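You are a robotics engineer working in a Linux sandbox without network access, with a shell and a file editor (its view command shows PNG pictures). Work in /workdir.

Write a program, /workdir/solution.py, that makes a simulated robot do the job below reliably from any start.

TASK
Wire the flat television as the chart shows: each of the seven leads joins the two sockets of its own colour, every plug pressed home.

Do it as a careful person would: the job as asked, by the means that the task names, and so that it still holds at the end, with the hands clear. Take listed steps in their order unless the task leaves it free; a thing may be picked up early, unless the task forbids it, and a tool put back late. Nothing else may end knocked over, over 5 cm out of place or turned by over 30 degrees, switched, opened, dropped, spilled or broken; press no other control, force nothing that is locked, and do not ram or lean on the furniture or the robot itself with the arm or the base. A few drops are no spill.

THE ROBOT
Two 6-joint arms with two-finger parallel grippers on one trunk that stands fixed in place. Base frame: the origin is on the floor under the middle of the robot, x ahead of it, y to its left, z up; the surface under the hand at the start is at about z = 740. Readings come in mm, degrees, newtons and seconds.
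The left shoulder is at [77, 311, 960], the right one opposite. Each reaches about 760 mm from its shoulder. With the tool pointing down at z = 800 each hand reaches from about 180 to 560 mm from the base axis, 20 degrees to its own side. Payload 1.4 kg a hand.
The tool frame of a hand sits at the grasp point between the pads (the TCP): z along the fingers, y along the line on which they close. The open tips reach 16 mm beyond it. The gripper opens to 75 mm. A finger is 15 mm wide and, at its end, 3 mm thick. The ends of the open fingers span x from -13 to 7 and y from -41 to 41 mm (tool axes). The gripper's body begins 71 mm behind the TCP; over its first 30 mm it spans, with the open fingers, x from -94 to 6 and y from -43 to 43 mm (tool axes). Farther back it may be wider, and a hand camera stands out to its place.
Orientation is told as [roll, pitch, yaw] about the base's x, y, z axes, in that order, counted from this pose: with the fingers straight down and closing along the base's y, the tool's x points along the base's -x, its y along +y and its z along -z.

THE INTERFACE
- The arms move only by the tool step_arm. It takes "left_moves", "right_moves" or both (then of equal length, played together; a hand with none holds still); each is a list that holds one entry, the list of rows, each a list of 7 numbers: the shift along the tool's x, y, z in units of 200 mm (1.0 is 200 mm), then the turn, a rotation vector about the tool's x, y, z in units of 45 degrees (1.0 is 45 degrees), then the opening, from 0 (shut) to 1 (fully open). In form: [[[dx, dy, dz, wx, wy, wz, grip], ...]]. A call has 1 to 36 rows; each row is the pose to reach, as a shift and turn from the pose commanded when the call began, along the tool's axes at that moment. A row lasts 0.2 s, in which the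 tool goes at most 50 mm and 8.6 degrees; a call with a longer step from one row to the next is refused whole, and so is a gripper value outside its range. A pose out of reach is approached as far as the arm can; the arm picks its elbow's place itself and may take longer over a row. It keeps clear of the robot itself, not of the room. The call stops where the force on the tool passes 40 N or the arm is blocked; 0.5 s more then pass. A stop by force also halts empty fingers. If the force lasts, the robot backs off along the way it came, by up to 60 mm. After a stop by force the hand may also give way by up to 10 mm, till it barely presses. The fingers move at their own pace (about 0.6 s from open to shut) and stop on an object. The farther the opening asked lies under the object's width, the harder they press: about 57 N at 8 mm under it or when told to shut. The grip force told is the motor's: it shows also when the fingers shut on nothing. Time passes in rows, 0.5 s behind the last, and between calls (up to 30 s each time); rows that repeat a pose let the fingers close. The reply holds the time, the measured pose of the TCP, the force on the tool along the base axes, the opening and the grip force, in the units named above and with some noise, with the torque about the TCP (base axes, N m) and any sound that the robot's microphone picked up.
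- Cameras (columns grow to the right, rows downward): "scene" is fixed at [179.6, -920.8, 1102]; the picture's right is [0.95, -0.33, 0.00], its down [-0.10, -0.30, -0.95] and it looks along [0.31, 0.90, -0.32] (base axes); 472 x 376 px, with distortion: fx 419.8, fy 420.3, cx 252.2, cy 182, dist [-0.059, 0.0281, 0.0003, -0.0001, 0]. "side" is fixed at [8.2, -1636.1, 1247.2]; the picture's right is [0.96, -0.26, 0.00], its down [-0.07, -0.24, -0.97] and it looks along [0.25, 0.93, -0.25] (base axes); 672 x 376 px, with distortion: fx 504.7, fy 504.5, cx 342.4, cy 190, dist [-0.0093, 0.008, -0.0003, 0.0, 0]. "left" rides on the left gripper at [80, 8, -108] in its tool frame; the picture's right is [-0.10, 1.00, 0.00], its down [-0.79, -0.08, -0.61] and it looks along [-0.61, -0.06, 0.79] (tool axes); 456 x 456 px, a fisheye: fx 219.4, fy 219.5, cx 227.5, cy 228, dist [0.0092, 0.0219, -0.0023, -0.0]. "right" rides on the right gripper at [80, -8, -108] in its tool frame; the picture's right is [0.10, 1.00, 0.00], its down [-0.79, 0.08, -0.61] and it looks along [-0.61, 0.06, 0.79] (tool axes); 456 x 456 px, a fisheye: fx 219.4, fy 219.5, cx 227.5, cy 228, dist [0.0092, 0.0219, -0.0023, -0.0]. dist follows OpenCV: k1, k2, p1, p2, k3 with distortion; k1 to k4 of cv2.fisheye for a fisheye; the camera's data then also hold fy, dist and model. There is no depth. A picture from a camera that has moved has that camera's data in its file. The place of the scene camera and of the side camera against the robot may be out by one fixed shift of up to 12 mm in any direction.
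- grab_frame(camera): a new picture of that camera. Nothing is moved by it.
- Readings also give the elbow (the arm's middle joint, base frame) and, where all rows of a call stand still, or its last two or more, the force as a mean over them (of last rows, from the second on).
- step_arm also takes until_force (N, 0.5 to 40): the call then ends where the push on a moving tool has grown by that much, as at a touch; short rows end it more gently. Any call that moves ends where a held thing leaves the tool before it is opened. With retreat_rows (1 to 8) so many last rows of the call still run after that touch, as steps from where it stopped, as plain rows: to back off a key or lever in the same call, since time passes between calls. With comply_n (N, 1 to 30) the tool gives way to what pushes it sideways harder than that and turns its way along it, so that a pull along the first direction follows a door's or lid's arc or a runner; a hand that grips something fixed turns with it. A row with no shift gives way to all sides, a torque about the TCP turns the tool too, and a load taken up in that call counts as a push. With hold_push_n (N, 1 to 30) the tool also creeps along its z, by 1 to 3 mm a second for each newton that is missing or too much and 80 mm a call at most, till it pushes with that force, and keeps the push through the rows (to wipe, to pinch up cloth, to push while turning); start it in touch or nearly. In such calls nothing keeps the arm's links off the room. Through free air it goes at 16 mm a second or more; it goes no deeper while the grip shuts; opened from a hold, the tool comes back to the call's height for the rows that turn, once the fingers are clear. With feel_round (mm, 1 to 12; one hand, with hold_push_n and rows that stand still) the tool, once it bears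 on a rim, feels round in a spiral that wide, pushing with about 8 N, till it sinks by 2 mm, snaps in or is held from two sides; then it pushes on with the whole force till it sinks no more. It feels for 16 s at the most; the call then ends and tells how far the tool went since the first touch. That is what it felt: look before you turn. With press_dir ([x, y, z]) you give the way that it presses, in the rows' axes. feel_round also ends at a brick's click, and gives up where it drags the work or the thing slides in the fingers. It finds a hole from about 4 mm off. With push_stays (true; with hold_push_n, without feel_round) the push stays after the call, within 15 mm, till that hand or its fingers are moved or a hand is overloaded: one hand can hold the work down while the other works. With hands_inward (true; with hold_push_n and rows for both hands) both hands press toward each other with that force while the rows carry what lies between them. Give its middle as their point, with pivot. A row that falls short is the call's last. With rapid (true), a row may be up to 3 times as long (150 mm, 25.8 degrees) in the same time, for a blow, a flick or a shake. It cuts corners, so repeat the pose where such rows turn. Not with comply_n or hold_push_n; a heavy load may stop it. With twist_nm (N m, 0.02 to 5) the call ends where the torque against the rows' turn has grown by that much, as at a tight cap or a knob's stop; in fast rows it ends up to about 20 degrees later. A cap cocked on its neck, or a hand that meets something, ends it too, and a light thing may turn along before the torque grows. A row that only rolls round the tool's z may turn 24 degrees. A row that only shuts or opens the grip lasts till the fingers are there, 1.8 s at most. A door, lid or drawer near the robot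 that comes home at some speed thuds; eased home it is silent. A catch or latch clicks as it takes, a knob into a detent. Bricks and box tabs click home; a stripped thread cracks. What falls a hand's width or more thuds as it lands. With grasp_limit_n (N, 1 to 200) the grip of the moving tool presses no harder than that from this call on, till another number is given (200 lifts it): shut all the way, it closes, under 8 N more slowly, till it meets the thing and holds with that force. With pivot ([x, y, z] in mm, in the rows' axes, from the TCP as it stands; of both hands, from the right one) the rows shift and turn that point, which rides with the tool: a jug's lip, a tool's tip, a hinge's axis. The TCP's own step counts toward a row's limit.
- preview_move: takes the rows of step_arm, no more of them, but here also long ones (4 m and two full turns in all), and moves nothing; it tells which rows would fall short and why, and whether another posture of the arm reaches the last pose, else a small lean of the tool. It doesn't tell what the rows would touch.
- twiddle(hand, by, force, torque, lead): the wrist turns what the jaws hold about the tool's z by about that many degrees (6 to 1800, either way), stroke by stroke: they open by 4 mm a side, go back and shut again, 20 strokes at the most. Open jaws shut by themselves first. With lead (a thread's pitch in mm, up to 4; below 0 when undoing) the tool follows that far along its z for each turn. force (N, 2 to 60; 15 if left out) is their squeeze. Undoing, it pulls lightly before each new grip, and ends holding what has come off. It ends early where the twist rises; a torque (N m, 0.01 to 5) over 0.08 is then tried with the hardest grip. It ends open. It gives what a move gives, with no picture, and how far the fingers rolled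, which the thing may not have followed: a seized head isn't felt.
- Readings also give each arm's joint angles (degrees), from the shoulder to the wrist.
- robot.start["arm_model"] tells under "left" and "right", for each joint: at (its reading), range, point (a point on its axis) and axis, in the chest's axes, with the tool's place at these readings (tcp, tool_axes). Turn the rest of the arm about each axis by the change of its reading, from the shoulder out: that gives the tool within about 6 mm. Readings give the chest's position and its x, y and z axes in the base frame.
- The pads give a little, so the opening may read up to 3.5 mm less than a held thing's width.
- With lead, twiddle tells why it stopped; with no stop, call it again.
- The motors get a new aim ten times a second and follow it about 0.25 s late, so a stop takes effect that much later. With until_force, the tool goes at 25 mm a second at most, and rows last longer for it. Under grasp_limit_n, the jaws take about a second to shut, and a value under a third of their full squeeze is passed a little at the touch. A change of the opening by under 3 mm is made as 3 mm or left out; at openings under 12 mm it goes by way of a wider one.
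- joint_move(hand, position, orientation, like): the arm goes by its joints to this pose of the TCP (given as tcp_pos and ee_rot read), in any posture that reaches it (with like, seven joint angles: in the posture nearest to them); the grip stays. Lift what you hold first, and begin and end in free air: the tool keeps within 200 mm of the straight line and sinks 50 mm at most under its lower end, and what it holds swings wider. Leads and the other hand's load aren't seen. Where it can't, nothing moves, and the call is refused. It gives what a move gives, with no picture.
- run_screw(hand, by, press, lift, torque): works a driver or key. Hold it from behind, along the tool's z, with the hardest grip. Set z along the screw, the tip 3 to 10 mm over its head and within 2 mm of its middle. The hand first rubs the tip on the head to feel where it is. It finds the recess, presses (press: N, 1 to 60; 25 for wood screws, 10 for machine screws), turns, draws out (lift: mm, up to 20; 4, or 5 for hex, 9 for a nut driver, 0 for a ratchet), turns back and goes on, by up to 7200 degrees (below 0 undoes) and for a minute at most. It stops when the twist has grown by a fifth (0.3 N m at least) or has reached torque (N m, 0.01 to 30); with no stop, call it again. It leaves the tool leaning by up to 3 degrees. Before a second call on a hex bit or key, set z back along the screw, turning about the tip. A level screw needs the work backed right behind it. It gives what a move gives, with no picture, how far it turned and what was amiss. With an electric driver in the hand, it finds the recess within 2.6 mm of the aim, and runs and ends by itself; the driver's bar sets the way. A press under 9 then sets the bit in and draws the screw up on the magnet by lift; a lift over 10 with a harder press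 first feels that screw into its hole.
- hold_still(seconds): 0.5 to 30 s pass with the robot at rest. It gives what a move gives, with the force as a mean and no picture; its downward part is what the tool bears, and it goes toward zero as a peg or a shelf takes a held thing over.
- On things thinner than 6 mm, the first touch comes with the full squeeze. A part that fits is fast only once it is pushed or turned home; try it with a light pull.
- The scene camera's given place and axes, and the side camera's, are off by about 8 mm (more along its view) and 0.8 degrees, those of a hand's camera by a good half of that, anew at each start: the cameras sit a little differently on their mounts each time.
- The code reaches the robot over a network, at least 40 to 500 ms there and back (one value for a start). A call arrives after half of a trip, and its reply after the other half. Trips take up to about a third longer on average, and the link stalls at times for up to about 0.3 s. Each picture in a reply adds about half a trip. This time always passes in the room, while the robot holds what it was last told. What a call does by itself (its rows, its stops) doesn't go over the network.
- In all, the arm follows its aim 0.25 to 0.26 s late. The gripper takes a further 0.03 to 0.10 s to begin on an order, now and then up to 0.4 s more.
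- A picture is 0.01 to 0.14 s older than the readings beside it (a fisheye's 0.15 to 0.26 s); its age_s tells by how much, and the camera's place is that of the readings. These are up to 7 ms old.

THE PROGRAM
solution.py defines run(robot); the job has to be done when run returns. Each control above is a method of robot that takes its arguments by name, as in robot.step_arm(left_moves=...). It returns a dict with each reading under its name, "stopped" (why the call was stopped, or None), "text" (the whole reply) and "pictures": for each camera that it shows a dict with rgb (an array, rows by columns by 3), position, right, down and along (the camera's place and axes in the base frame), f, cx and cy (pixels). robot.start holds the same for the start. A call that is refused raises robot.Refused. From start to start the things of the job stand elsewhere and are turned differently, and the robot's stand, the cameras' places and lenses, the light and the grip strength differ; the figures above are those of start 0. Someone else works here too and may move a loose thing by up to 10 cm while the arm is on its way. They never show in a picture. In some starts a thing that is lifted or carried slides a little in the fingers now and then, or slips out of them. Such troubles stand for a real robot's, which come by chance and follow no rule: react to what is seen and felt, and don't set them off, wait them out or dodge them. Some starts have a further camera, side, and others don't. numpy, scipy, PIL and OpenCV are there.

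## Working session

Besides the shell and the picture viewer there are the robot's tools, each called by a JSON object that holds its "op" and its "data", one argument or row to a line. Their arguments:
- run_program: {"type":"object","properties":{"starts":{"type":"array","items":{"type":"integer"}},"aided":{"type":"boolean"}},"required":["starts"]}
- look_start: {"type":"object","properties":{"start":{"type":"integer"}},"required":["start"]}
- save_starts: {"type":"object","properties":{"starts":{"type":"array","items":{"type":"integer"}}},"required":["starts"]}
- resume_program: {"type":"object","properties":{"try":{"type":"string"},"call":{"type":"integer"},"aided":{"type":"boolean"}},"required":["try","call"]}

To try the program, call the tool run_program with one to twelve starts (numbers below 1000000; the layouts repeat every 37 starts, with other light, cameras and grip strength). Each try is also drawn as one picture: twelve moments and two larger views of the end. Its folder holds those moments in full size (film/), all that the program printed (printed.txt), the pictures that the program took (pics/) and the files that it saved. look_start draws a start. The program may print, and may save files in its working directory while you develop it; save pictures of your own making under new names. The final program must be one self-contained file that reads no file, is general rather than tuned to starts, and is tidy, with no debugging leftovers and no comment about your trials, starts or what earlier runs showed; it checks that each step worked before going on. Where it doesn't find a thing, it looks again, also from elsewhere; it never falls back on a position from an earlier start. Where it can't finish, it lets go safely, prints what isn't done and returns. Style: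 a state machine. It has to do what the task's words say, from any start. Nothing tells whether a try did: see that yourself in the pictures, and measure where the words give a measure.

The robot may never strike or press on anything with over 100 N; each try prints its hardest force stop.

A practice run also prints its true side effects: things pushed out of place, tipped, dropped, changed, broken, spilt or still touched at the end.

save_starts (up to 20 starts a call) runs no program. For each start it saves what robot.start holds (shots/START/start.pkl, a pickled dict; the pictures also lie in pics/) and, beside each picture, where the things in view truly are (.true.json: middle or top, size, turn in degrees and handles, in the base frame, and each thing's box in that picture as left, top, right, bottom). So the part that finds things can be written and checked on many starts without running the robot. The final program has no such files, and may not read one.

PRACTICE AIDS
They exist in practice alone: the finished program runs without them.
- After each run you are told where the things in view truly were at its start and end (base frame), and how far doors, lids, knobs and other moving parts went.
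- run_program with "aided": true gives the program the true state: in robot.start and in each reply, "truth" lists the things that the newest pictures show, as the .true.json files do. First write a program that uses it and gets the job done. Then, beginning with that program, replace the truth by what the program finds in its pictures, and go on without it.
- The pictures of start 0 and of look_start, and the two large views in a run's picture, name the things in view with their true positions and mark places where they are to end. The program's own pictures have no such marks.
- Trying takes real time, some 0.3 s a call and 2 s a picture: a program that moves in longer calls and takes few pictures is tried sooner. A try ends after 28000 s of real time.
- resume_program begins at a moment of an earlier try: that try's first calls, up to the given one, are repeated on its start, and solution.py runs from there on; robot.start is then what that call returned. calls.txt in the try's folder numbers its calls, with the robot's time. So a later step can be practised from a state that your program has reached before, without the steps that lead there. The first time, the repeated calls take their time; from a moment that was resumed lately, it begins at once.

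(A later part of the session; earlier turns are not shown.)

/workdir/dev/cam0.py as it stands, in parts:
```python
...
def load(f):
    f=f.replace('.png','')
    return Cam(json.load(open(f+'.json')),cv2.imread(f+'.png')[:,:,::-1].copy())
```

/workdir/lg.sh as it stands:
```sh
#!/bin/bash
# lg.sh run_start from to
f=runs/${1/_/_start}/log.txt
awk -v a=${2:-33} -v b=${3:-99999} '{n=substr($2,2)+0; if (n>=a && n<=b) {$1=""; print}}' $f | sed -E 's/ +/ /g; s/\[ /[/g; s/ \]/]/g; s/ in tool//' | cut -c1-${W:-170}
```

```bash
cd /workdir && cat dev/hook.py dev/x2.py dev/lv.py dev/u.py; ls runs; ls runs/021_start17
```

```text
# ---- development hooks
import pickle, time, traceback
np.set_printoptions(precision=1, suppress=True, linewidth=200)
LOGF = open('log.txt', 'w'); LOOKS = []; J = [None]; NCALL = [0]
def log(*a):
    t = J[0].arms.reading['time_s'] if J[0] else 0
    print(f'{t:6.1f} #{NCALL[0]}', *a, file=LOGF, flush=True)
class Proxy:
    def __init__(s, r): s.r = r; s.start = r.start; s.Refused = r.Refused; s.truth = r.start.get('truth')
    def __getattr__(s, n):
        def f(**k):
            rep = getattr(s.r, n)(**k); NCALL[0] += 1
            if rep.get('truth'): s.truth = rep['truth']
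            odd = [l for l in rep['text'].split('\n') if l and not l.startswith(('time_s', 'left_', 'right_', 'chest', 'left joints allow', 'right joints allow', 'head pan'))]
            if odd and n != 'grab_frame': log('   TEXT', n, odd)
            return rep
        return f
_look = Arms.look
def look(s, h):
    v = _look(s, h); p = dict(s.picture); p['rgb'] = cv2.imencode('.png', p['rgb'])[1]
    v.rec = dict(n=NCALL[0], h=h, pic=p, tool=v.tool, mount=s.mount[h], gap=v.gap, bal=s.balance[h], fits=[], truth=s.robot.truth, state=STATE[0], colour=J[0].colour, tv=J[0].room.tv)
    LOOKS.append(v.rec); return v
Arms.look = look
_fp = find_plug
def find_plug(view, colour, prior, spread):
    pose, f = _fp(view, colour, prior, spread); view.rec['fits'].append(('plug', colour, prior, np.array(spread), pose, f))
    T = [np.array(t['centre']) for t in view.rec['truth'] or [] if t['name'] == colour + ' plug']
    c = put(pose, [(0, 0, 3.5)])[0]
    log('   plug', view.rec['h'][0], f'{f:.2f}', 'in tool', place(inv(view.tool) @ pose), round(Hold(inv(view.tool) @ pose).tilt), round(Hold(inv(view.tool) @ pose).roll), 'd', untwist(inv(prior) @ pose), 'err', min((c - t for t in T), key=norm) if T else '')
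    return pose, f
_fl = find_lead
def find_lead(view, colour, *a, **k):
    p, sc = _fl(view, colour, *a, **k); view.rec['fits'].append(('lead', colour, p, sc))
    if sc > .4: log('   lead', colour, round(sc, 2), p[0], p[-1])
    return p, sc
_ft = find_tv
def find_tv(view, *a):
    p, f = _ft(view, *a); view.rec['fits'].append(('tv', p, f)); log('   tv', round(f, 2), untwist(p)); return p, f
_op = optimise
def optimise(cost, centre, *a):
    t = time.process_time(); x, c = _op(cost, centre, *a)
    if c > .15 or len(x) in (5, 6): log('   opt', len(x), round(c, 2), x if len(x) < 7 else '', round(time.process_time() - t, 1))
    return x, c
STATE = ['']
def wrap(cls, name, after=None, state=False):
    f = getattr(cls, name)
    def g(s, *a, **k):
        if state: STATE[0] = name; log(name.upper(), s.colour)
        try: r = f(s, *a, **k)
        except Setback as e:
            if state: log('SETBACK', e)
            raise
        if after: after(s, r, *a)
        return r
    g.__name__ = name; setattr(cls, name, g)
for n in ('survey', 'fetch', 'hand_over', 'take_hanging', 'take_stub', 'seat', 'unplug', 'recover', 'finish', 'inspect'):
    if hasattr(Job, n): wrap(Job, n, state=True)
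def true_plug(j, near):
    T = [t for t in j.arms.robot.truth or [] if t['name'] == j.colour + ' plug']
    return min(T, key=lambda t: norm(np.array(t['centre']) - near)) if T else None
def _sight(s, r, b):
    LOOKS[-1]['fits'].append(('tv', s.seen_tv, 1)); LOOKS[-1]['berth'] = (b.hand, b.colour, b.index, b.yaw, b.hold.tilt)
    pl = s.arms.tool(b.hand) @ s.holds[b.hand].plug
    p = inv(b.mouth(s.seen_tv)) @ pl @ inv(inv(b.mouth(s.seen_tv)) @ frame(b.seated(s.seen_tv)[:3, :3]))
    t = true_plug(s, place(pl))
    log('  tip', r[0], 'h %.1f' % r[1], 'rot', untwist(p)[3:], *(('true', b.mouth(s.seen_tv)[:3, :3].T @ (t['centre'] + 13.5 * pl[:3, 2] - place(b.mouth(s.seen_tv))), t['yaw'], t['tilt']) if t else ()))
wrap(Job, 'sight', _sight)
wrap(Job, 'press', lambda s, r, b: log(' PRESS', b.key, b.yaw, r, s.arms.heard))
wrap(Arms, 'grip', lambda s, r, h, o: log('  grip', h, o, 'gap', s.gap(h), 'z', place(s.tool(h))))
def _push(s, r, h, pose, point, force, rows):
    j = J[0]; t = ''
    if STATE[0] == 'seat': t = put(inv(j.berth().mouth(j.seen_tv)) @ s.tool(h) @ j.holds[h].plug, [PLUG_TIP * Z])[0]
    log('  push', force, 'F', np.array(s.reading[h + '_force']), 'fk', t)
wrap(Arms, 'push', _push)
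def devrun(robot, main):
    t = time.process_time(); J[0] = Job(Proxy(robot))
    try: main(J[0])
    except Exception: traceback.print_exc(limit=-3); log(traceback.format_exc())
    pickle.dump(LOOKS, open('L.pkl', 'wb'))
    print('seated', len(J[0].room.seated), 'cpu', round(time.process_time() - t))
_po = plan_order
def plan_order(room, nearer):
    p = _po(room, {c: h for c, h in nearer.items() if c not in ('green', 'white')})[:3]; log([(b.hand, b.key, b.yaw, b.steep) for x in p for b in x], J[0].arms.offset); return p
def run(robot):
    devrun(robot, lambda j: j.run())
from u import *
def looks(run): return pickle.load(open(glob.glob(f'/workdir/runs/{run}')[0]+'/L.pkl','rb'))
def mkview(r):
    p=dict(r['pic']); p['rgb']=cv2.imdecode(p['rgb'],1); return View(p,r['tool'],r['mount'],r['gap'],r['bal'])
def show(r,rad=45,sc=4,gain=150,draw=True):
    v=mkview(r); pts=[]; c=None; t=f"#{r['n']} {r['h'][0]} {r['state']}"
    for f in r['fits']:
        if f[0]=='plug':
            _,col,prior,spread,pose,fo=f; P=PLUGS[col].outline(v,pose)[0]; pts.append((v.project(put(pose,P)),(0,0,255) if not pts else (255,0,255))); c=v.project(put(pose,[(0,0,3)]))[0]; t+=f' {fo:.2f}'
        if f[0]=='tv':
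            P=TV_SHARP.outline(v,f[1])[0]; pts.append((v.project(put(f[1],P)),(255,255,0)))
        if f[0]=='lead' and f[2] is not None and f[3]>.4: pts.append((v.project(f[2]),(0,0,255)))
    if c is None or rad>200: c=(228,228); sc=rad*sc/228; rad=228
    return label(crop(v,c,rad,sc,pts if draw else [],gain),t)
if __name__=='__main__':
    ims=[]; rad=float(os.environ.get('R',45)); sc=float(os.environ.get('S',340))/2/rad
    for a in sys.argv[1:]:
        run,ns=a.split(':'); L=looks(run.replace('_','_start'))
        for n in ns.split(','):
            lo,hi=(n.split('-')*2)[:2]
            ims+=[show(r,rad,sc,draw=not os.environ.get('RAW')) for r in L if int(lo)<=r['n']<=int(hi)]
    sheet(ims,int(os.environ.get('N',4)))
import sys,pickle,json,glob,os,time; sys.path.insert(0,'/workdir/dev')
from lib import *
np.set_printoptions(precision=2,suppress=True,linewidth=220)
def tool_of(r,h): return frame(Rotation.from_euler('xyz',r[h+'_ee_rot'],degrees=True).as_matrix(),r[h+'_tcp_pos'])@DOWN
def cam_of(p):
    u,_,v=np.linalg.svd(np.array([p['right'],p['down'],p['along']],float).T); return frame(u@v,p['position'])
def start(s): return pickle.load(open(f'/workdir/shots/{s}/start.pkl','rb'))
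def nominal(h):
    s=SIDE[h]; u,_,v=np.linalg.svd(np.array([[-.0975*s,.995,0],[-.787,-.077*s,-.612],[-.609,-.06*s,.791]]).T); return frame(u@v,[80,8*s,-108])
def crop(v,c,r,sc,pts=(),gain=150):
    M=np.array([[sc,0,-(c[0]-r)*sc],[0,sc,-(c[1]-r)*sc]],float); im=cv2.warpAffine(v.rgb,M,(int(2*r*sc),)*2,flags=cv2.INTER_CUBIC)
    im=np.clip(im*gain,0,255).astype(np.uint8)[:,:,::-1].copy()
    for uv,col in pts:
        for p in np.atleast_2d(uv)@M[:,:2].T+M[:,2]: cv2.circle(im,(int(p[0]*16),int(p[1]*16)),14,col,-1,cv2.LINE_AA,4)
    return im
def label(im,t):
    for i,l in enumerate(str(t).split('\n')):
        cv2.putText(im,l,(3,13+14*i),0,.45,(0,0,0),3); cv2.putText(im,l,(3,13+14*i),0,.45,(255,255,255),1)
    return im
def sheet(ims,n,f='/workdir/v/a.png'):
    h=max(i.shape[0] for i in ims); w=max(i.shape[1] for i in ims)
    ims=[cv2.copyMakeBorder(i,0,h-i.shape[0],0,w-i.shape[1],cv2.BORDER_CONSTANT) for i in ims]
    ims+=[ims[0]*0]*(-len(ims)%n); cv2.imwrite(f,np.vstack([np.hstack(ims[i:i+n]) for i in range(0,len(ims),n)]))
def loadpic(f):
    f=f.replace('.png',''); d=json.load(open(f+'.json')); d['rgb']=cv2.imread(f+'.png')[:,:,::-1].copy(); return d
def table_colour(p,tool,h):
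    v=View(p,tool,nominal(h),75,np.ones(3)); px=v.rgb[v.free[...,0]>0]; r=px[:,0]/(px[:,1]+1); b=px[:,2]/(px[:,1]+1)
    px=px[(r>.85)&(r<1.1)&(b>.83)&(b<1.08)]; px=px[px[:,1]>np.percentile(px[:,1],60)]; return np.median(px,0)/TABLE_TINT
_m={}
def startview(s,h):
    st=start(s); p=st['pictures'][h]; t=tool_of(st,h); bal=table_colour(p,t,h)
    m,f=calibrate_mount(View(p,t,nominal(h),75,bal),nominal(h)); _m[s,h]=m,bal,f
    return View(p,t,m,75,bal)
def runview(f,s,h,gap=75):
    if (s,h) not in _m: startview(s,h)
    m,bal,_=_m[s,h]; p=loadpic(f); return View(p,cam_of(p)@inv(nominal(h)),m,gap,bal)
002_start0
003_start0
004_start0
005_start2
006_start2
007_start0
007_start2
007_start5
007_start9
008_start2
009_start2
010_start2
011_start2
011_start5
012_start2
013_start2
014_start2
015_start2
016_start2
017_start2
018_start2
019_start0
019_start12
019_start15
019_start17
019_start18
019_start3
020_start17
020_start2
020_start6
021_start17
021_start2
021_start6
021_start9
L.pkl
calls.txt
film
film.png
log.txt
pics
printed.txt
solution.py
```

```bash
cd /workdir && ./lg.sh 021_17 33 | head -90; echo ------; ./lg.sh 021_9 33 | head -80
```

```text
 #34 lead orange 0.99 [286.9 349.5 744.] [522.6 320.1 744.]
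 #37 lead orange 1.0 [290. 348.8 744.] [380.8 342.5 744.]
 #39 push [-0. -0. -4.] F [-1. -0.8 2.7] fk
 #40 grip left 0 gap 1.3 z [332.3 347. 756.6]
 #43 plug l 0.81 [39.3 5.1 15.7] 86 39 d [5.2 -1.5 -3.2 3.8 16.7 -49.] err [-10. 2.4 -4.]
 #43 HAND_OVER orange
 #43 opt 5 0.0 [376.3 41.5 1071.9 -64.9 57.2] 0.2
 #46 plug r 0.72 [34.4 -8.4 102.7] 79 85 d [17.3 -18. -10.1 9.3 8.2 1.7] err [-6. 13.5 1.6]
 #46 SETBACK the plug is out of reach
 #46 RECOVER orange
 #46 HAND_OVER orange
 #46 opt 5 0.0 [376.1 44.4 1071.3 -62.6 57.3] 0.2
 #49 plug r 0.88 [39.1 1.4 81.7] 86 -76 d [1.8 -1.5 -7.4 3.8 1.2 15.1] err [-11.5 7.6 2.4]
 #51 plug r 0.80 [38.6 0.3 53.1] 88 -67 d [-1.2 0.8 1. 0.1 -0.8 -0.9] err [-11.9 6.8 1.3]
 #53 plug r 0.79 [40.8 -0.6 31.6] 90 -65 d [-1.1 0.2 0. -1. 0.2 1.2] err [-12.9 7.4 2.3]
 #55 plug r 0.76 [45.5 1.2 13.4] 91 -63 d [-0.8 -0.3 -0.2 -0.4 -0.1 1.7] err [-12.3 8.1 2.5]
 #56 grip right 0 gap 1.0 z [397.2 -13.2 947.6]
 #57 grip left 24 gap 24.4 z [378.1 45.4 1068.]
 #59 plug r 0.79 [45.5 1.5 13.5] 92 -58 d [-2. -1.2 0.5 -1.6 -0.2 5.] err [-13.4 7.7 2.8]
 #59 TAKE_HANGING orange
 #59 opt 5 0.18 [345.4 -82.8 1051.4 68.8 27.] 0.2
 #62 plug l 0.73 [9. -38.1 88.8] 57 -19 d [4.7 29.4 10.1 -18.5 -9. -21.6] err [-4.8 24.5 -7.7]
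 #62 SETBACK the plug is out of reach
 #62 RECOVER orange
 #62 TAKE_HANGING orange
 #62 opt 5 0.01 [345.8 -46.7 1055. 96.8 62.3] 0.2
 #65 plug l 0.62 [-4.6 15.3 72.1] 60 76 d [0. 2.6 -0.7 -5.8 18.3 74.] err [-5.2 19.5 5.7]
 #65 opt 5 0.0 [370. -40. 1060. 75. 55.] 0.2
 #68 plug l 0.84 [-4.5 -21.4 97.9] 37 -82 d [15.9 22. 10. -25.4 -5.3 -78.9] err [-3.6 -7.3 -3.2]
 #68 opt 5 0.0 [363.7 -45.1 1057.2 97. 56.1] 0.2
 #71 plug l 0.78 [-7.3 4.7 100.1] 28 4 d [-19.6 4. 5.1 -12.4 -21.8 4.2] err [-14.2 1.5 -0.2]
 #73 plug l 0.88 [-7.5 -0.7 60.3] 55 6 d [-7. 1.7 -0.7 -1.1 5. -2.1] err [-16.1 -4.3 3.2]
 #75 plug l 0.60 [6.1 1.1 29.5] 56 -3 d [4.7 0.3 -0.1 -1.1 4.2 -3.3] err [-14.5 -0.2 1.]
 #77 plug l 0.79 [0.9 0.3 14.] 51 2 d [-0.4 0.1 -0.9 1.2 -4.2 5.1] err [-14.8 -0.5 1.9]
 #78 grip left 0 gap 15.5 z [355.7 -1.9 897.]
 #79 plug l 0.84 [-0.5 -0. 15.5] 51 1 d [-2.1 -0. -0.2 0.5 -0.2 0.9] err [-15.2 -2.9 2.7]
 #79 SEAT orange
 #79 opt 6 0.0 [559. -13.9 903.3 75.6 57.1 2.8] 0.1
 #81 plug l 0.75 [0.2 -0. 14.8] 53 1 d [1. -0. 0.1 1.7 2.4 0.7] err [-10.8 2.3 -0.9]
 #81 tip [-5.5 3.3 42.3] h 40.0 rot [-6.3 11.8 -0.7] true [5.4 1.5 43.2] -5.0 12
 #83 plug l 0.93 [0.1 0. 14.6] 52 0 d [0.1 0. -0.2 0.9 -1.2 0.4] err [-9.7 5.2 -1.3]
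 #83 tip [-3. -5.2 13.7] h 12.6 rot [-4.4 7.7 0.3] true [6.8 -10.1 15.] -4.0 9
 #85 plug l 0.78 [0.4 0.1 14.1] 54 -1 d [0.5 0.1 0. 0.7 1.9 -1.] err [-9.7 5.9 -0.7]
 #85 tip [-4. -0.8 5.5] h 4.0 rot [-4.9 10.8 1.5] true [6. -6.3 6.3] -3.0 10
 #87 plug l 0.90 [-0.3 -0.1 14.9] 51 0 d [-1. -0.1 -0.1 1.1 -3. -0.] err [-8.5 4.8 -0.8]
 #87 tip [-0.6 -0.8 3.3] h 3.1 rot [-5.3 6.3 -0.4] true [8. -5.3 4.1] -4.0 9
 #89 plug l 0.85 [-0.2 -0.2 15.1] 53 1 d [-0.1 -0.2 0.2 0.9 1.8 0.7] err [-8.7 5.6 -1.2]
 #89 tip [-4.2 -1.1 0.8] h -0.9 rot [-4.9 10.9 -0.4] true [4.8 -6.3 2.] -3.0 11
 #91 plug l 0.90 [-0. 0.1 14.7] 52 -1 d [0.5 0.1 -0.1 0.8 -0.6 -1.1] err [-9.8 5.6 -0.3]
 #91 tip [-2.2 -0.1 3.6] h 2.8 rot [-4.8 8.3 2.2] true [7.8 -5.4 4.] -2.0 10
 #92 push [1.5 -0. -5.] F [-0.2 -1.4 4.3] fk [-5.2 1.1 -0.5]
 #93 push [3.1 2.9 -6.] F [-2.7 -0.8 4.9] fk [-1.9 13.8 -1.7]
 #94 push [-0. 0. -4.] F [0.2 -0.6 4.7] fk [-2.2 11.7 -1.6]
 #95 push [-0. 0. -1.] F [-0.6 0.2 2.8] fk [-1.7 11.3 -0.3]
 #96 plug l 0.90 [-0.4 -0.3 15.5] 54 2 d [-0.9 -0.3 0.2 1.3 2.3 1.7] err [-9.2 4.2 -1.4]
 #96 tip [-1.3 12.3 -0.5] h -1.0 rot [-3.8 10.4 1.2] true [8.1 8.5 1.] 0.0 9
 #96 PRESS ('orange', 1) 0 False
 #98 plug l 0.95 [-0.1 -0.1 14.8] 53 1 d [0.8 -0.1 -0.1 0.9 -1.2 0.8] err [-9.4 5.8 -1.1]
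 #98 tip [-2.8 -2.7 10.] h 9.1 rot [-4.4 7.9 1.1] true [6.8 -8.2 11.2] -1.0 8
 #100 plug l 0.88 [-0.3 0. 15.3] 53 -1 d [-0.5 0. 0.1 0.5 -0.7 -0.5] err [-8.3 5.7 0.2]
 #100 tip [-1.7 0.3 3.1] h 2.6 rot [-4.7 8. 1.7] true [6.8 -5.1 3.] -2.0 9
 #102 plug l 0.82 [-0.1 -0.2 15.1] 54 0 d [0.3 -0.2 0.1 0.9 1.5 0.1] err [-9. 5.3 -1.1]
 #102 tip [-4.4 -1.2 2.2] h 0.6 rot [-5.7 10.7 -0.3] true [4.7 -6.2 3.5] -3.0 11
 #104 plug l 0.85 [-0.2 -0.1 15.1] 53 0 d [-0. -0.1 -0.1 0.8 -1. -0.4] err [-9. 5.5 -1.2]
 #104 tip [-2.8 -0.9 2.] h 1.0 rot [-4.7 8.5 0.8] true [6.3 -6.1 3.3] -2.0 9
 #105 push [1.5 -0. -5.] F [-2.6 0. 4.8] fk [-4.4 -0.2 -0.3]
 #106 push [3.1 2.9 -6.] F [-2.1 -1.4 3.8] fk [-1.6 12.1 -1.1]
 #107 push [-0. 0. -4.] F [-0.3 0.1 4.7] fk [-1.9 10.6 -1.1]
 #108 push [-0. 0. -1.] F [-0.9 0.7 2.3] fk [-1.7 9.7 0.2]
 #109 plug l 0.84 [0.8 -0. 13.8] 57 0 d [1.6 -0. 0. 0.8 3.5 0.4] err [-11.4 4.8 -0.7]
 #109 tip [-3.5 10.8 -0.] h -1.2 rot [-3.3 11.8 1.5] true [8. 6.5 0.8] -1.0 8
 #109 PRESS ('orange', 1) 0 False
 #111 plug l 0.85 [1.6 0. 13.6] 61 -1 d [0.7 0. 0.5 0.2 3.9 -0.6] err [-12. 5.8 -1.6]
 #111 SETBACK the plug has shifted in the fingers
 #111 RECOVER orange
------
 #34 lead blue 0.99 [313.8 355.3 744.] [549.1 326.1 744.]
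 #37 lead blue 1.0 [313.6 352.8 744.] [404.4 346.4 744.]
 #39 push [-0. -0. -4.] F [-2.3 -0.2 2.2] fk
 #40 grip left 0 gap 1.8 z [357.8 349.2 756.9]
 #43 plug l 0.91 [39.8 3.6 18.7] 80 63 d [3.7 1.3 -2. 1.9 11.7 -26.] err [-11.6 9. -4.]
 #43 HAND_OVER blue
 #43 opt 5 0.0 [396. 44.3 1062.2 -68.3 55.5] 0.2
 #46 plug r 0.96 [62.9 -5.8 80.7] 89 2 d [6. 4.4 5.4 4. 1. 0.7] err [-5.5 7.8 -0.6]
 #48 plug r 0.96 [47.3 -5.9 49.5] 90 2 d [-2.4 3.8 -0.8 -1.6 0.7 5.9] err [-3.3 4.2 0.9]
 #50 plug r 0.94 [46.1 0.2 27.2] 90 2 d [-3. -0.4 0.9 0.4 0.4 -2.3] err [-5.1 4.2 1.]
 #52 plug r 0.93 [47.5 -0.6 11.3] 90 2 d [-1.4 -0.5 0.4 -0.1 -0.6 0.6] err [-6.4 5. 0.5]
 #53 grip right 0 gap 1.3 z [403.5 -6.4 928.1]
 #54 grip left 24 gap 23.8 z [396.5 46.1 1061.]
 #56 plug r 0.86 [45.9 3.4 12.8] 91 11 d [-0.8 3.7 0.9 -8.8 1.5 8.9] err [-5.5 4.8 0.9]
 #56 TAKE_HANGING blue
 #56 opt 5 0.0 [370. -40. 1060. 75. 55.] 0.2
 #59 plug l 0.87 [-46.2 -6.2 88.6] 27 -87 d [-33.9 -5. -36.7 26.9 -9.2 -82.3] err [-10.8 -13.9 -3.9]
 #59 opt 5 0.02 [376.1 -31.8 1065.1 43.8 40.3] 0.2
 #62 plug l 0.36 [-57.3 -15.4 81.] 25 59 d [-35.5 -16.6 -38.7 34.7 1.7 -112.6] err [18.6 -21.7 -0.]
 #62 SETBACK the plug is not where it should be
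 #62 RECOVER blue
 #62 TAKE_HANGING blue
 #62 opt 5 0.02 [371.9 -13.1 1063.2 45.7 40.8] 0.2
 #65 plug l 0.25 [15.4 43.7 215.5] 104 4 d [-94.1 39.9 99.1 10.9 53.2 0.3] err [93.2 -13.9 -139.1]
 #65 SETBACK the plug is not where it should be
 #65 RECOVER blue
 #65 TAKE_HANGING blue
 #65 opt 5 0.02 [378.8 -36.8 1064.2 43.2 40.2] 0.2
 #68 plug l 0.51 [-57.2 -7.8 87.6] 7 64 d [-37.8 -13.1 -38.7 -25.3 -37.7 59.9] err [22.9 -22.8 0.]
 #68 opt 5 0.0 [370. -40. 1060. 75. 55.] 0.2
 #71 plug l 0.54 [-47.1 2.2 89.] 36 23 d [-36. 1.5 -38.6 16.3 -18.8 22.5] err [-2.4 -21.2 -3.9]
 #73 plug l 0.78 [0.5 -16.5 37.6] 49 -85 d [11.1 -17.2 -7.7 -1.1 -2.8 -89.6] err [-12.9 -0.3 2.6]
 #75 plug l 0.79 [-6.5 2.7 41.9] 53 0 d [-9.4 4.7 2. 5.9 2.6 -0.5] err [-3.8 7.8 1.7]
 #77 plug l 0.68 [-13.6 -12.6 29.4] 56 -23 d [-20.7 -13. -2.1 -3.1 1.7 -23.2] err [-1.9 5.7 2.3]
 #79 plug l 0.67 [-6.5 -9.1 28.9] 57 -27 d [-11.1 -16.3 -1.5 -13.7 -5.8 -3.7] err [0.4 5.8 1.]
 #81 plug l 0.67 [0.5 -7.5 28.6] 61 -45 d [-3.6 -19.7 -7.9 -3.7 0.6 -16.5] err [1.6 5.7 -0.5]
 #82 TEXT step_arm ['left hand out of reach, approached as far as the arm can: row 2 (row 2: the arm would meet the other arm; short by 15.0 mm and 2.0 degrees)']
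 #83 plug l 0.74 [-0.2 -7.7 29.2] 65 -46 d [-1.3 0.8 2.1 -4.5 2.9 -1.4] err [-1.5 3. 0.3]
 #84 grip left 0 gap 0.0 z [413.2 -36.2 955.4]
 #85 grip left 32 gap 32.0 z [413.4 -36. 955.5]
 #86 SETBACK the grip did not close well
 #86 RECOVER blue
 #86 TAKE_HANGING blue
 #86 opt 5 0.0 [370. -40. 1060. 75. 55.] 0.2
 #89 plug l 0.94 [-59.5 3.1 72.4] 20 82 d [-34.8 -0.1 -34.9 31.8 -12.2 -91.1] err [-9.7 -5. -1.]
 #89 opt 5 0.02 [370.4 -26. 1064.5 40.8 38.9] 0.2
 #92 plug l 0.39 [-64. -29.5 85.] 15 67 d [47.5 29.1 -35.9 20.9 28.5 65.1] err [24.7 -33. 0.2]
 #92 SETBACK the plug is not where it should be
 #92 RECOVER blue
 #92 TAKE_HANGING blue
 #92 opt 5 0.02 [335.4 -65. 1063. 89.1 39.7] 0.2
 #95 plug l 0.64 [-22.7 -15.3 287.3] 63 32 d [165.1 25.9 117.3 0.6 -13.5 35.1] err [160. 18.7 -152.3]
 #95 opt 5 0.0 [370. -40. 1060. 75. 55.] 0.2
 #98 plug l 0.53 [-39.8 -15.5 71.] 43 54 d [22.7 14.3 -37.3 -24. 20.6 56.1] err [3. -0.3 0.7]
 #98 opt 5 0.0 [370. -40. 1060. 75. 55.] 0.2
 #101 plug l 0.54 [-48.8 -2.1 94.9] 49 -79 d [43.8 2.2 -29.1 -12.5 -11. -80.8] err [-12.3 -13.5 -7.2]
 #102 TEXT step_arm ['left hand out of reach, approached as far as the arm can: row 13 (row 13: the arm would meet the other arm; short by 5.0 mm and 1.0 degrees)']
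 #103 plug l 0.68 [-24.3 25. 62.4] 32 -28 d [17.9 -17.6 -12. -27.9 2.6 -2.6] err [1.8 -1.4 -2.5]
 #105 plug l 0.90 [-16.2 -0.6 29.] 60 22 d [23.2 8.6 -19. 6.3 -7.5 26.1] err [-1.8 4.7 1.3]
 #107 plug l 0.92 [1.6 -6.5 30.8] 55 49 d [23.1 3.4 2.3 10.9 -3.5 27.8] err [-2.9 4.4 0.7]
 #109 plug l 0.91 [-2.5 -3.1 37.1] 48 62 d [25.4 -9.9 -4.9 8.8 -0.3 12.3] err [-1.8 6. 0.3]
 #111 plug l 0.85 [-10.7 -19.7 32.3] 7 88 d [30.6 -14.8 -15.9 35.5 17.1 8.5] err [-0.1 4.5 1.8]
 #113 plug l 0.84 [-10.8 -20.2 30.7] 1 -90 d [26. -19.2 -0.8 3.9 1.9 2.1] err [-0.2 5.6 1.5]
 #114 grip left 0 gap 0.0 z [481.1 -90.5 971.]
 #115 grip left 32 gap 32.0 z [481.7 -91.2 971.9]
 #116 SETBACK the grip did not close well
 #116 RECOVER blue
```

View /workdir/start0/pics/000_scene.png

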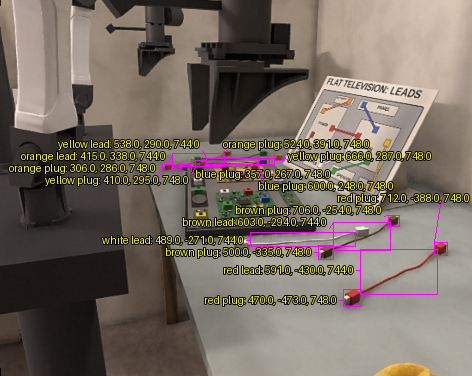

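```bash
cd /workdir && R=228 S=456 N=3 python dev/lv.py 021_9:52-71
```

```text
(no output)
```

View /workdir/v/a.png

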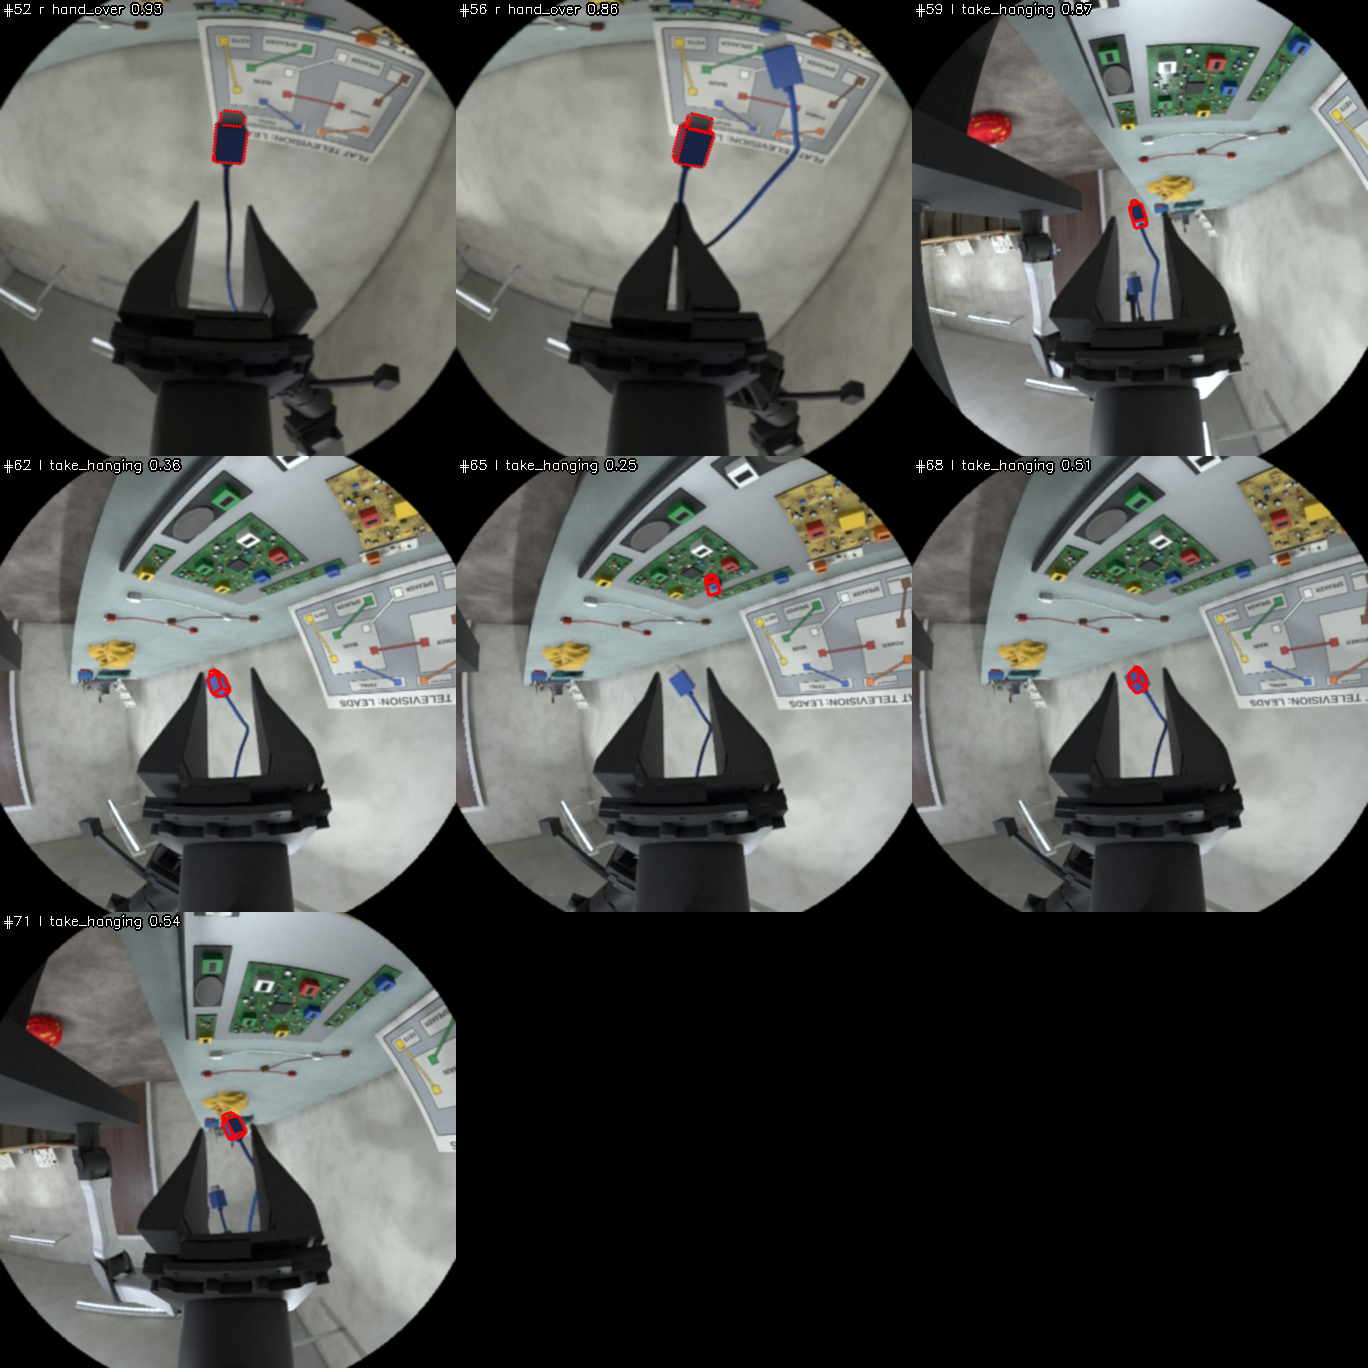

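```bash
cd /workdir && ls shots/17 shots/17/pics | head -20; python - <<'E'
import json,glob
for f in sorted(glob.glob('/workdir/shots/17/**/*true.json',recursive=True)):
    d=json.load(open(f)); print(f, [t['name'] for t in d] if isinstance(d,list) else d.keys())
d=json.load(open(sorted(glob.glob('/workdir/shots/17/**/*scene*true.json',recursive=True))[0]))
print(d[:3] if isinstance(d,list) else d)
E
cat dev/x1.py; ./lg.sh 021_6 33 | grep -v '^ #[0-9]* plug' | head -70
```

```text
shots/17:
pics
start.pkl

shots/17/pics:
000_left.json
000_left.png
000_left.true.json
000_right.json
000_right.png
000_right.true.json
000_scene.json
000_scene.png
000_scene.true.json
000_side.json
000_side.png
000_side.true.json
/workdir/shots/17/pics/000_left.true.json dict_keys(['time_s', 'things'])
/workdir/shots/17/pics/000_right.true.json dict_keys(['time_s', 'things'])
/workdir/shots/17/pics/000_scene.true.json dict_keys(['time_s', 'things'])
/workdir/shots/17/pics/000_side.true.json dict_keys(['time_s', 'things'])
{'time_s': 0.0, 'things': [{'name': 'brown lead', 'centre': [413.0, -343.0, 744.0], 'corners': [[321.0, -318.0, 748.0], [321.0, -318.0, 748.0], [505.0, -367.0, 748.0], [505.0, -367.0, 748.0]], 'top_z': 748.0, 'box': [222, 302, 347, 321]}, {'name': 'brown plug', 'centre': [306.0, -314.0, 748.0], 'size': [13.0, 16.0, 27.0], 'yaw': -106.0, 'tilt': 90, 'foot_top_z': [740.0, 756.0], 'box': [199, 313, 222, 329]}, {'name': 'brown plug', 'centre': [520.0, -370.0, 748.0], 'size': [13.0, 16.0, 27.0], 'yaw': -102.0, 'tilt': 90, 'foot_top_z': [740.0, 756.0], 'box': [345, 294, 366, 309]}, {'name': 'orange lead', 'centre': [425.0, 330.0, 744.0], 'corners': [[320.0, 342.0, 748.0], [320.0, 342.0, 748.0], [529.0, 317.0, 748.0], [529.0, 317.0, 748.0]], 'top_z': 748.0, 'box': [118, 161, 198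, 172]}, {'name': 'orange plug', 'centre': [305.0, 344.0, 748.0], 'size': [13.0, 16.0, 27.0], 'yaw': -97.0, 'tilt': 90, 'foot_top_z': [740.0, 756.0], 'box': [105, 168, 118, 177]}, {'name': 'orange plug', 'centre': [544.0, 315.0, 748.0], 'size': [13.0, 16.0, 27.0], 'yaw': -97.0, 'tilt': 90, 'foot_top_z': [740.0, 756.0], 'box': [198, 157, 210, 165]}, {'name': 'red lead', 'centre': [519.0, -385.0, 744.0], 'corners': [[410.0, -355.0, 748.0], [410.0, -355.0, 748.0], [629.0, -408.0, 748.0], [629.0, -408.0, 748.0]], 'top_z': 748.0, 'box': [290, 293, 430, 318]}, {'name': 'red plug', 'centre': [396.0, -350.0, 748.0], 'size': [13.0, 16.0, 27.0], 'yaw': -109.0, 'tilt': 90, 'foot_top_z': [740.0, 756.0], 'box': [268, 310, 290, 326]}, {'name': 'red plug', 'centre': [644.0, -411.0, 748.0], 'size': [13.0, 16.0, 27.0], 'yaw': -101.0, 'tilt': 90, 'foot_top_z': [740.0, 756.0], 'box': [429, 285, 448, 301]}, {'name': 'blue lead', 'centre': [525.0, 237.0, 744.0], 'corners': [[419.0, 243.0, 748.0], [419.0, 243.0, 748.0], [631.0, 239.0, 748.0], [631.0, 239.0, 748.0]], 'top_z': 748.0}, {'name': 'blue plug', 'centre': [404.0, 246.0, 748.0], 'size': [13.0, 16.0, 27.0], 'yaw': -98.0, 'tilt': 90, 'foot_top_z': [740.0, 756.0], 'box': [156, 174, 166, 178]}, {'name': 'blue plug', 'centre': [647.0, 239.0, 748.0], 'size': [13.0, 16.0, 27.0], 'yaw': -88.0, 'tilt': 90, 'foot_top_z': [740.0, 756.0], 'box': [246, 159, 257, 167]}, {'name': 'yellow lead', 'centre': [543.0, 250.0, 745.0], 'corners': [[439.0, 291.0, 748.0], [439.0, 291.0, 748.0], [645.0, 200.0, 748.0], [645.0, 200.0, 748.0]], 'top_z': 748.0, 'box': [170, 167, 257, 172]}, {'name': 'yellow plug', 'centre': [424.0, 295.0, 748.0], 'size': [13.0, 16.0, 27.0], 'yaw': -107.0, 'tilt': 90, 'foot_top_z': [740.0, 756.0], 'box': [157, 166, 170, 175]}, {'name':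 'yellow plug', 'centre': [658.0, 193.0, 748.0], 'size': [13.0, 16.0, 27.0], 'yaw': -120.0, 'tilt': 89, 'foot_top_z': [740.0, 756.0], 'box': [257, 165, 270, 172]}, {'name': 'white lead', 'centre': [512.0, -309.0, 744.0], 'corners': [[411.0, -273.0, 748.0], [411.0, -273.0, 748.0], [613.0, -345.0, 748.0], [613.0, -345.0, 748.0]], 'top_z': 748.0, 'box': [264, 276, 394, 288]}]}
import pickle
np.set_printoptions(precision=2,suppress=True,linewidth=200)
def run(robot):
    a=Arms(robot); D=[]
    park={h:shift(290,SIDE[h]*430,1020)@attitude(0,0) for h in HANDS}
    for h in HANDS:
        q0=np.array(a.reading[h+'_joint angles'])[[0,1,3,4,5,6]]; print(h,q0-a.joints(h))
        a.reading=robot.joint_move(hand=h,position=[290,SIDE[h]*430,1020],orientation=[0,0,0]); a.aim[h]=inverse(h,park[h])[0]
        print(a.reading['time_s'],a.aim[h]-a.joints(h),np.array(a.reading[h+'_joint angles'])[[0,1,3,4,5,6]]-a.joints(h))
    def go(h,pose,tag):
        q,m=inverse(h,pose)
        if m<4: return
        a.sweep({h:[q+SAG]}); v=a.look(h); D.append(dict(h=h,tag=tag,pic=a.picture,q=a.joints(h),aim=a.aim[h],gap=a.gap(h),mount=a.mount[h],bal=a.balance[h])); return v
    for h in HANDS:
        s=SIDE[h]
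        go(h,shift(500,s*370,930)@attitude(0,0) if 0 else shift(470,s*370,960)@attitude(0,10),'leads'); print(a.calibrate(h))
        go(h,shift(470,s*370,960)@attitude(0,10),'leads')
        v=go(h,shift(480,s*70,980)@attitude(0,20),'top'); tv,f=find_tv(v); print(h,f,untwist(tv))
        p=place(tv); yaw=heading(tv[:3,0]); tv=tv_guess(p[0],p[1],yaw)
        go(h,shift(p[0]+30,p[1]+s*20,900)@attitude(-s*45,20),'mid')
        go(h,shift(p[0]-40,p[1]+s*60,880)@attitude(0,0),'mid')
        go(h,shift(p[0],p[1]-s*60,900)@attitude(-s*90,30),'mid')
        a.opening[h]=13
        for c,i,y in ((('red',0,-90),('red',1,-90),('white',1,-90),('brown',1,-90),('brown',0,0),('orange',0,-90),('orange',1,0)) if s>0 else (('green',0,90),('green',1,90),('yellow',0,90),('yellow',1,90),('blue',0,90),('blue',1,90),('blue',1,0))):
            go(h,tv@shift(*SOCKETS[c][i],48)@attitude(y,40)@shift(-1,0,-13.5),f'{c}{i} {y}')
        a.opening[h]=75
        go(h,a.tool(h)@shift(60,0,-120),'back') or go(h,shift(0,0,100)@a.tool(h),'back')
        go(h,shift(380,s*330,880)@attitude(0,0),'leads2')
        a.sweep({h:[inverse(h,park[h])[0]]})
    pickle.dump(D,open('D.pkl','wb'))
 #34 lead brown 0.63 [239.4 394.2 744.] [441.8 468.5 744.]
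 #36 lead brown 0.62 [244. 398.1 744.] [441.3 484. 744.]
 #38 lead brown 0.62 [243.4 395.8 744.] [447.1 467. 744.]
 #40 lead brown 0.62 [242.5 395.9 744.] [440.1 481. 744.]
 #42 lead brown 0.66 [400.5 454.6 744.] [199.5 375.4 744.]
 #45 SETBACK the lead is no longer there
 #45 RECOVER brown
 #45 FETCH brown
 #47 lead brown 0.62 [239.2 394.2 744.] [438.9 476.5 744.]
 #49 lead brown 0.61 [246.3 397.2 744.] [444.6 480.8 744.]
 #51 lead brown 0.59 [249.4 400.5 744.] [452.7 473.3 744.]
 #53 lead brown 0.62 [245.1 397.5 744.] [442.7 482.7 744.]
 #55 lead brown 0.64 [235.5 395.1 744.] [434.4 478. 744.]
 #57 lead brown 0.62 [242.2 395.9 744.] [439.7 481. 744.]
 #65 lead brown 0.72 [394.2 -271.1 744.] [574.7 -152.9 744.]
 #68 lead brown 0.99 [393.3 -269.4 744.] [465. -213.6 744.]
 #70 push [-0. -0. -4.] F [-2.9 -0.3 2.5] fk
 #71 grip right 0 gap 1.7 z [440.7 -228.4 755.9]
 #74 HAND_OVER brown
 #74 opt 5 0.0 [370. -40. 1060. 75. 55.] 0.2
 #84 grip left 0 gap 1.7 z [374.9 24.9 989.8]
 #85 grip right 24 gap 23.8 z [365.8 -40.2 1064.2]
 #87 TAKE_HANGING brown
 #87 opt 5 0.0 [370. 40. 1060. -75. 55.] 0.2
 #97 grip right 0 gap 12.2 z [380.4 -2.5 923.8]
 #98 SEAT brown
 #98 opt 6 0.0 [263.3 261.3 896.7 -73.1 54.6 -12.7] 0.1
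 #100 tip [3.4 -3. 40.8] h 42.2 rot [-4.9 5.8 -2.] true [-3.2 -2.2 37.4] 8.0 8
 #102 tip [-0.5 1.9 14.] h 13.8 rot [-5.3 7.6 -0.] true [-6.1 4.5 11.] 11.0 10
 #104 tip [-4. -1.2 4.4] h 2.5 rot [-5. 9.3 1.1] true [-9. 0.7 1.9] 11.0 11
 #105 push [-0.3 1.6 -5.] F [-0.6 -0.9 2.5] fk [-5.7 2.4 -0.6]
 #106 push [-3.5 2.6 -5.9] F [4.3 -1.6 4.7] fk [-4.2 6.4 -0.8]
 #107 push [-2.3 7.9 -9.9] F [2.1 -5.9 6.6] fk [7.8 5.4 -0.7]
 #108 push [-1. 6.2 -12.9] F [1.9 -5. 13.6] fk [6.5 5.1 -2.8]
 #109 TEXT step_arm ['heard: snap']
 #109 push [-0.5 3.3 -19.9] F [1.3 -2.1 18.3] fk [1.4 5.9 -12.4]
 #110 push [-0. 0.1 -4.] F [0.4 0.3 5.8] fk [4.2 2.2 -8.1]
 #111 push [-0. 0. -1.] F [0.1 -1.9 1.1] fk [4.7 1.2 -7.]
 #112 tip [5. 1. -7.2] h -5.7 rot [-0.2 5.7 0.9] true [-2. 2.2 -10.8] 9.0 1
 #112 PRESS ('brown', 1) 90 True heard: snap
 #113 grip right 26 gap 26.1 z [252.6 188.2 804.]
 #114 TAKE_STUB brown
 #114 opt 6 0.18 [304.4 176. 901.2 -68.9 66.9 36.1] 0.4
 #117 opt 6 0.18 [229.7 159.2 908.7 -83.2 71.1 -53.6] 0.4
 #134 grip right 0 gap 12.2 z [211.1 166.7 884.4]
 #136 grip left 10 gap 8.9 z [242.9 168.6 896.8]
 #137 SEAT brown
 #139 tip [1.5 1.2 38.2] h 38.8 rot [-5.6 15.2 2.8] true [-1.3 3.2 35.7] -169.0 14
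 #141 SETBACK the plug has shifted in the fingers
 #141 RECOVER brown
```

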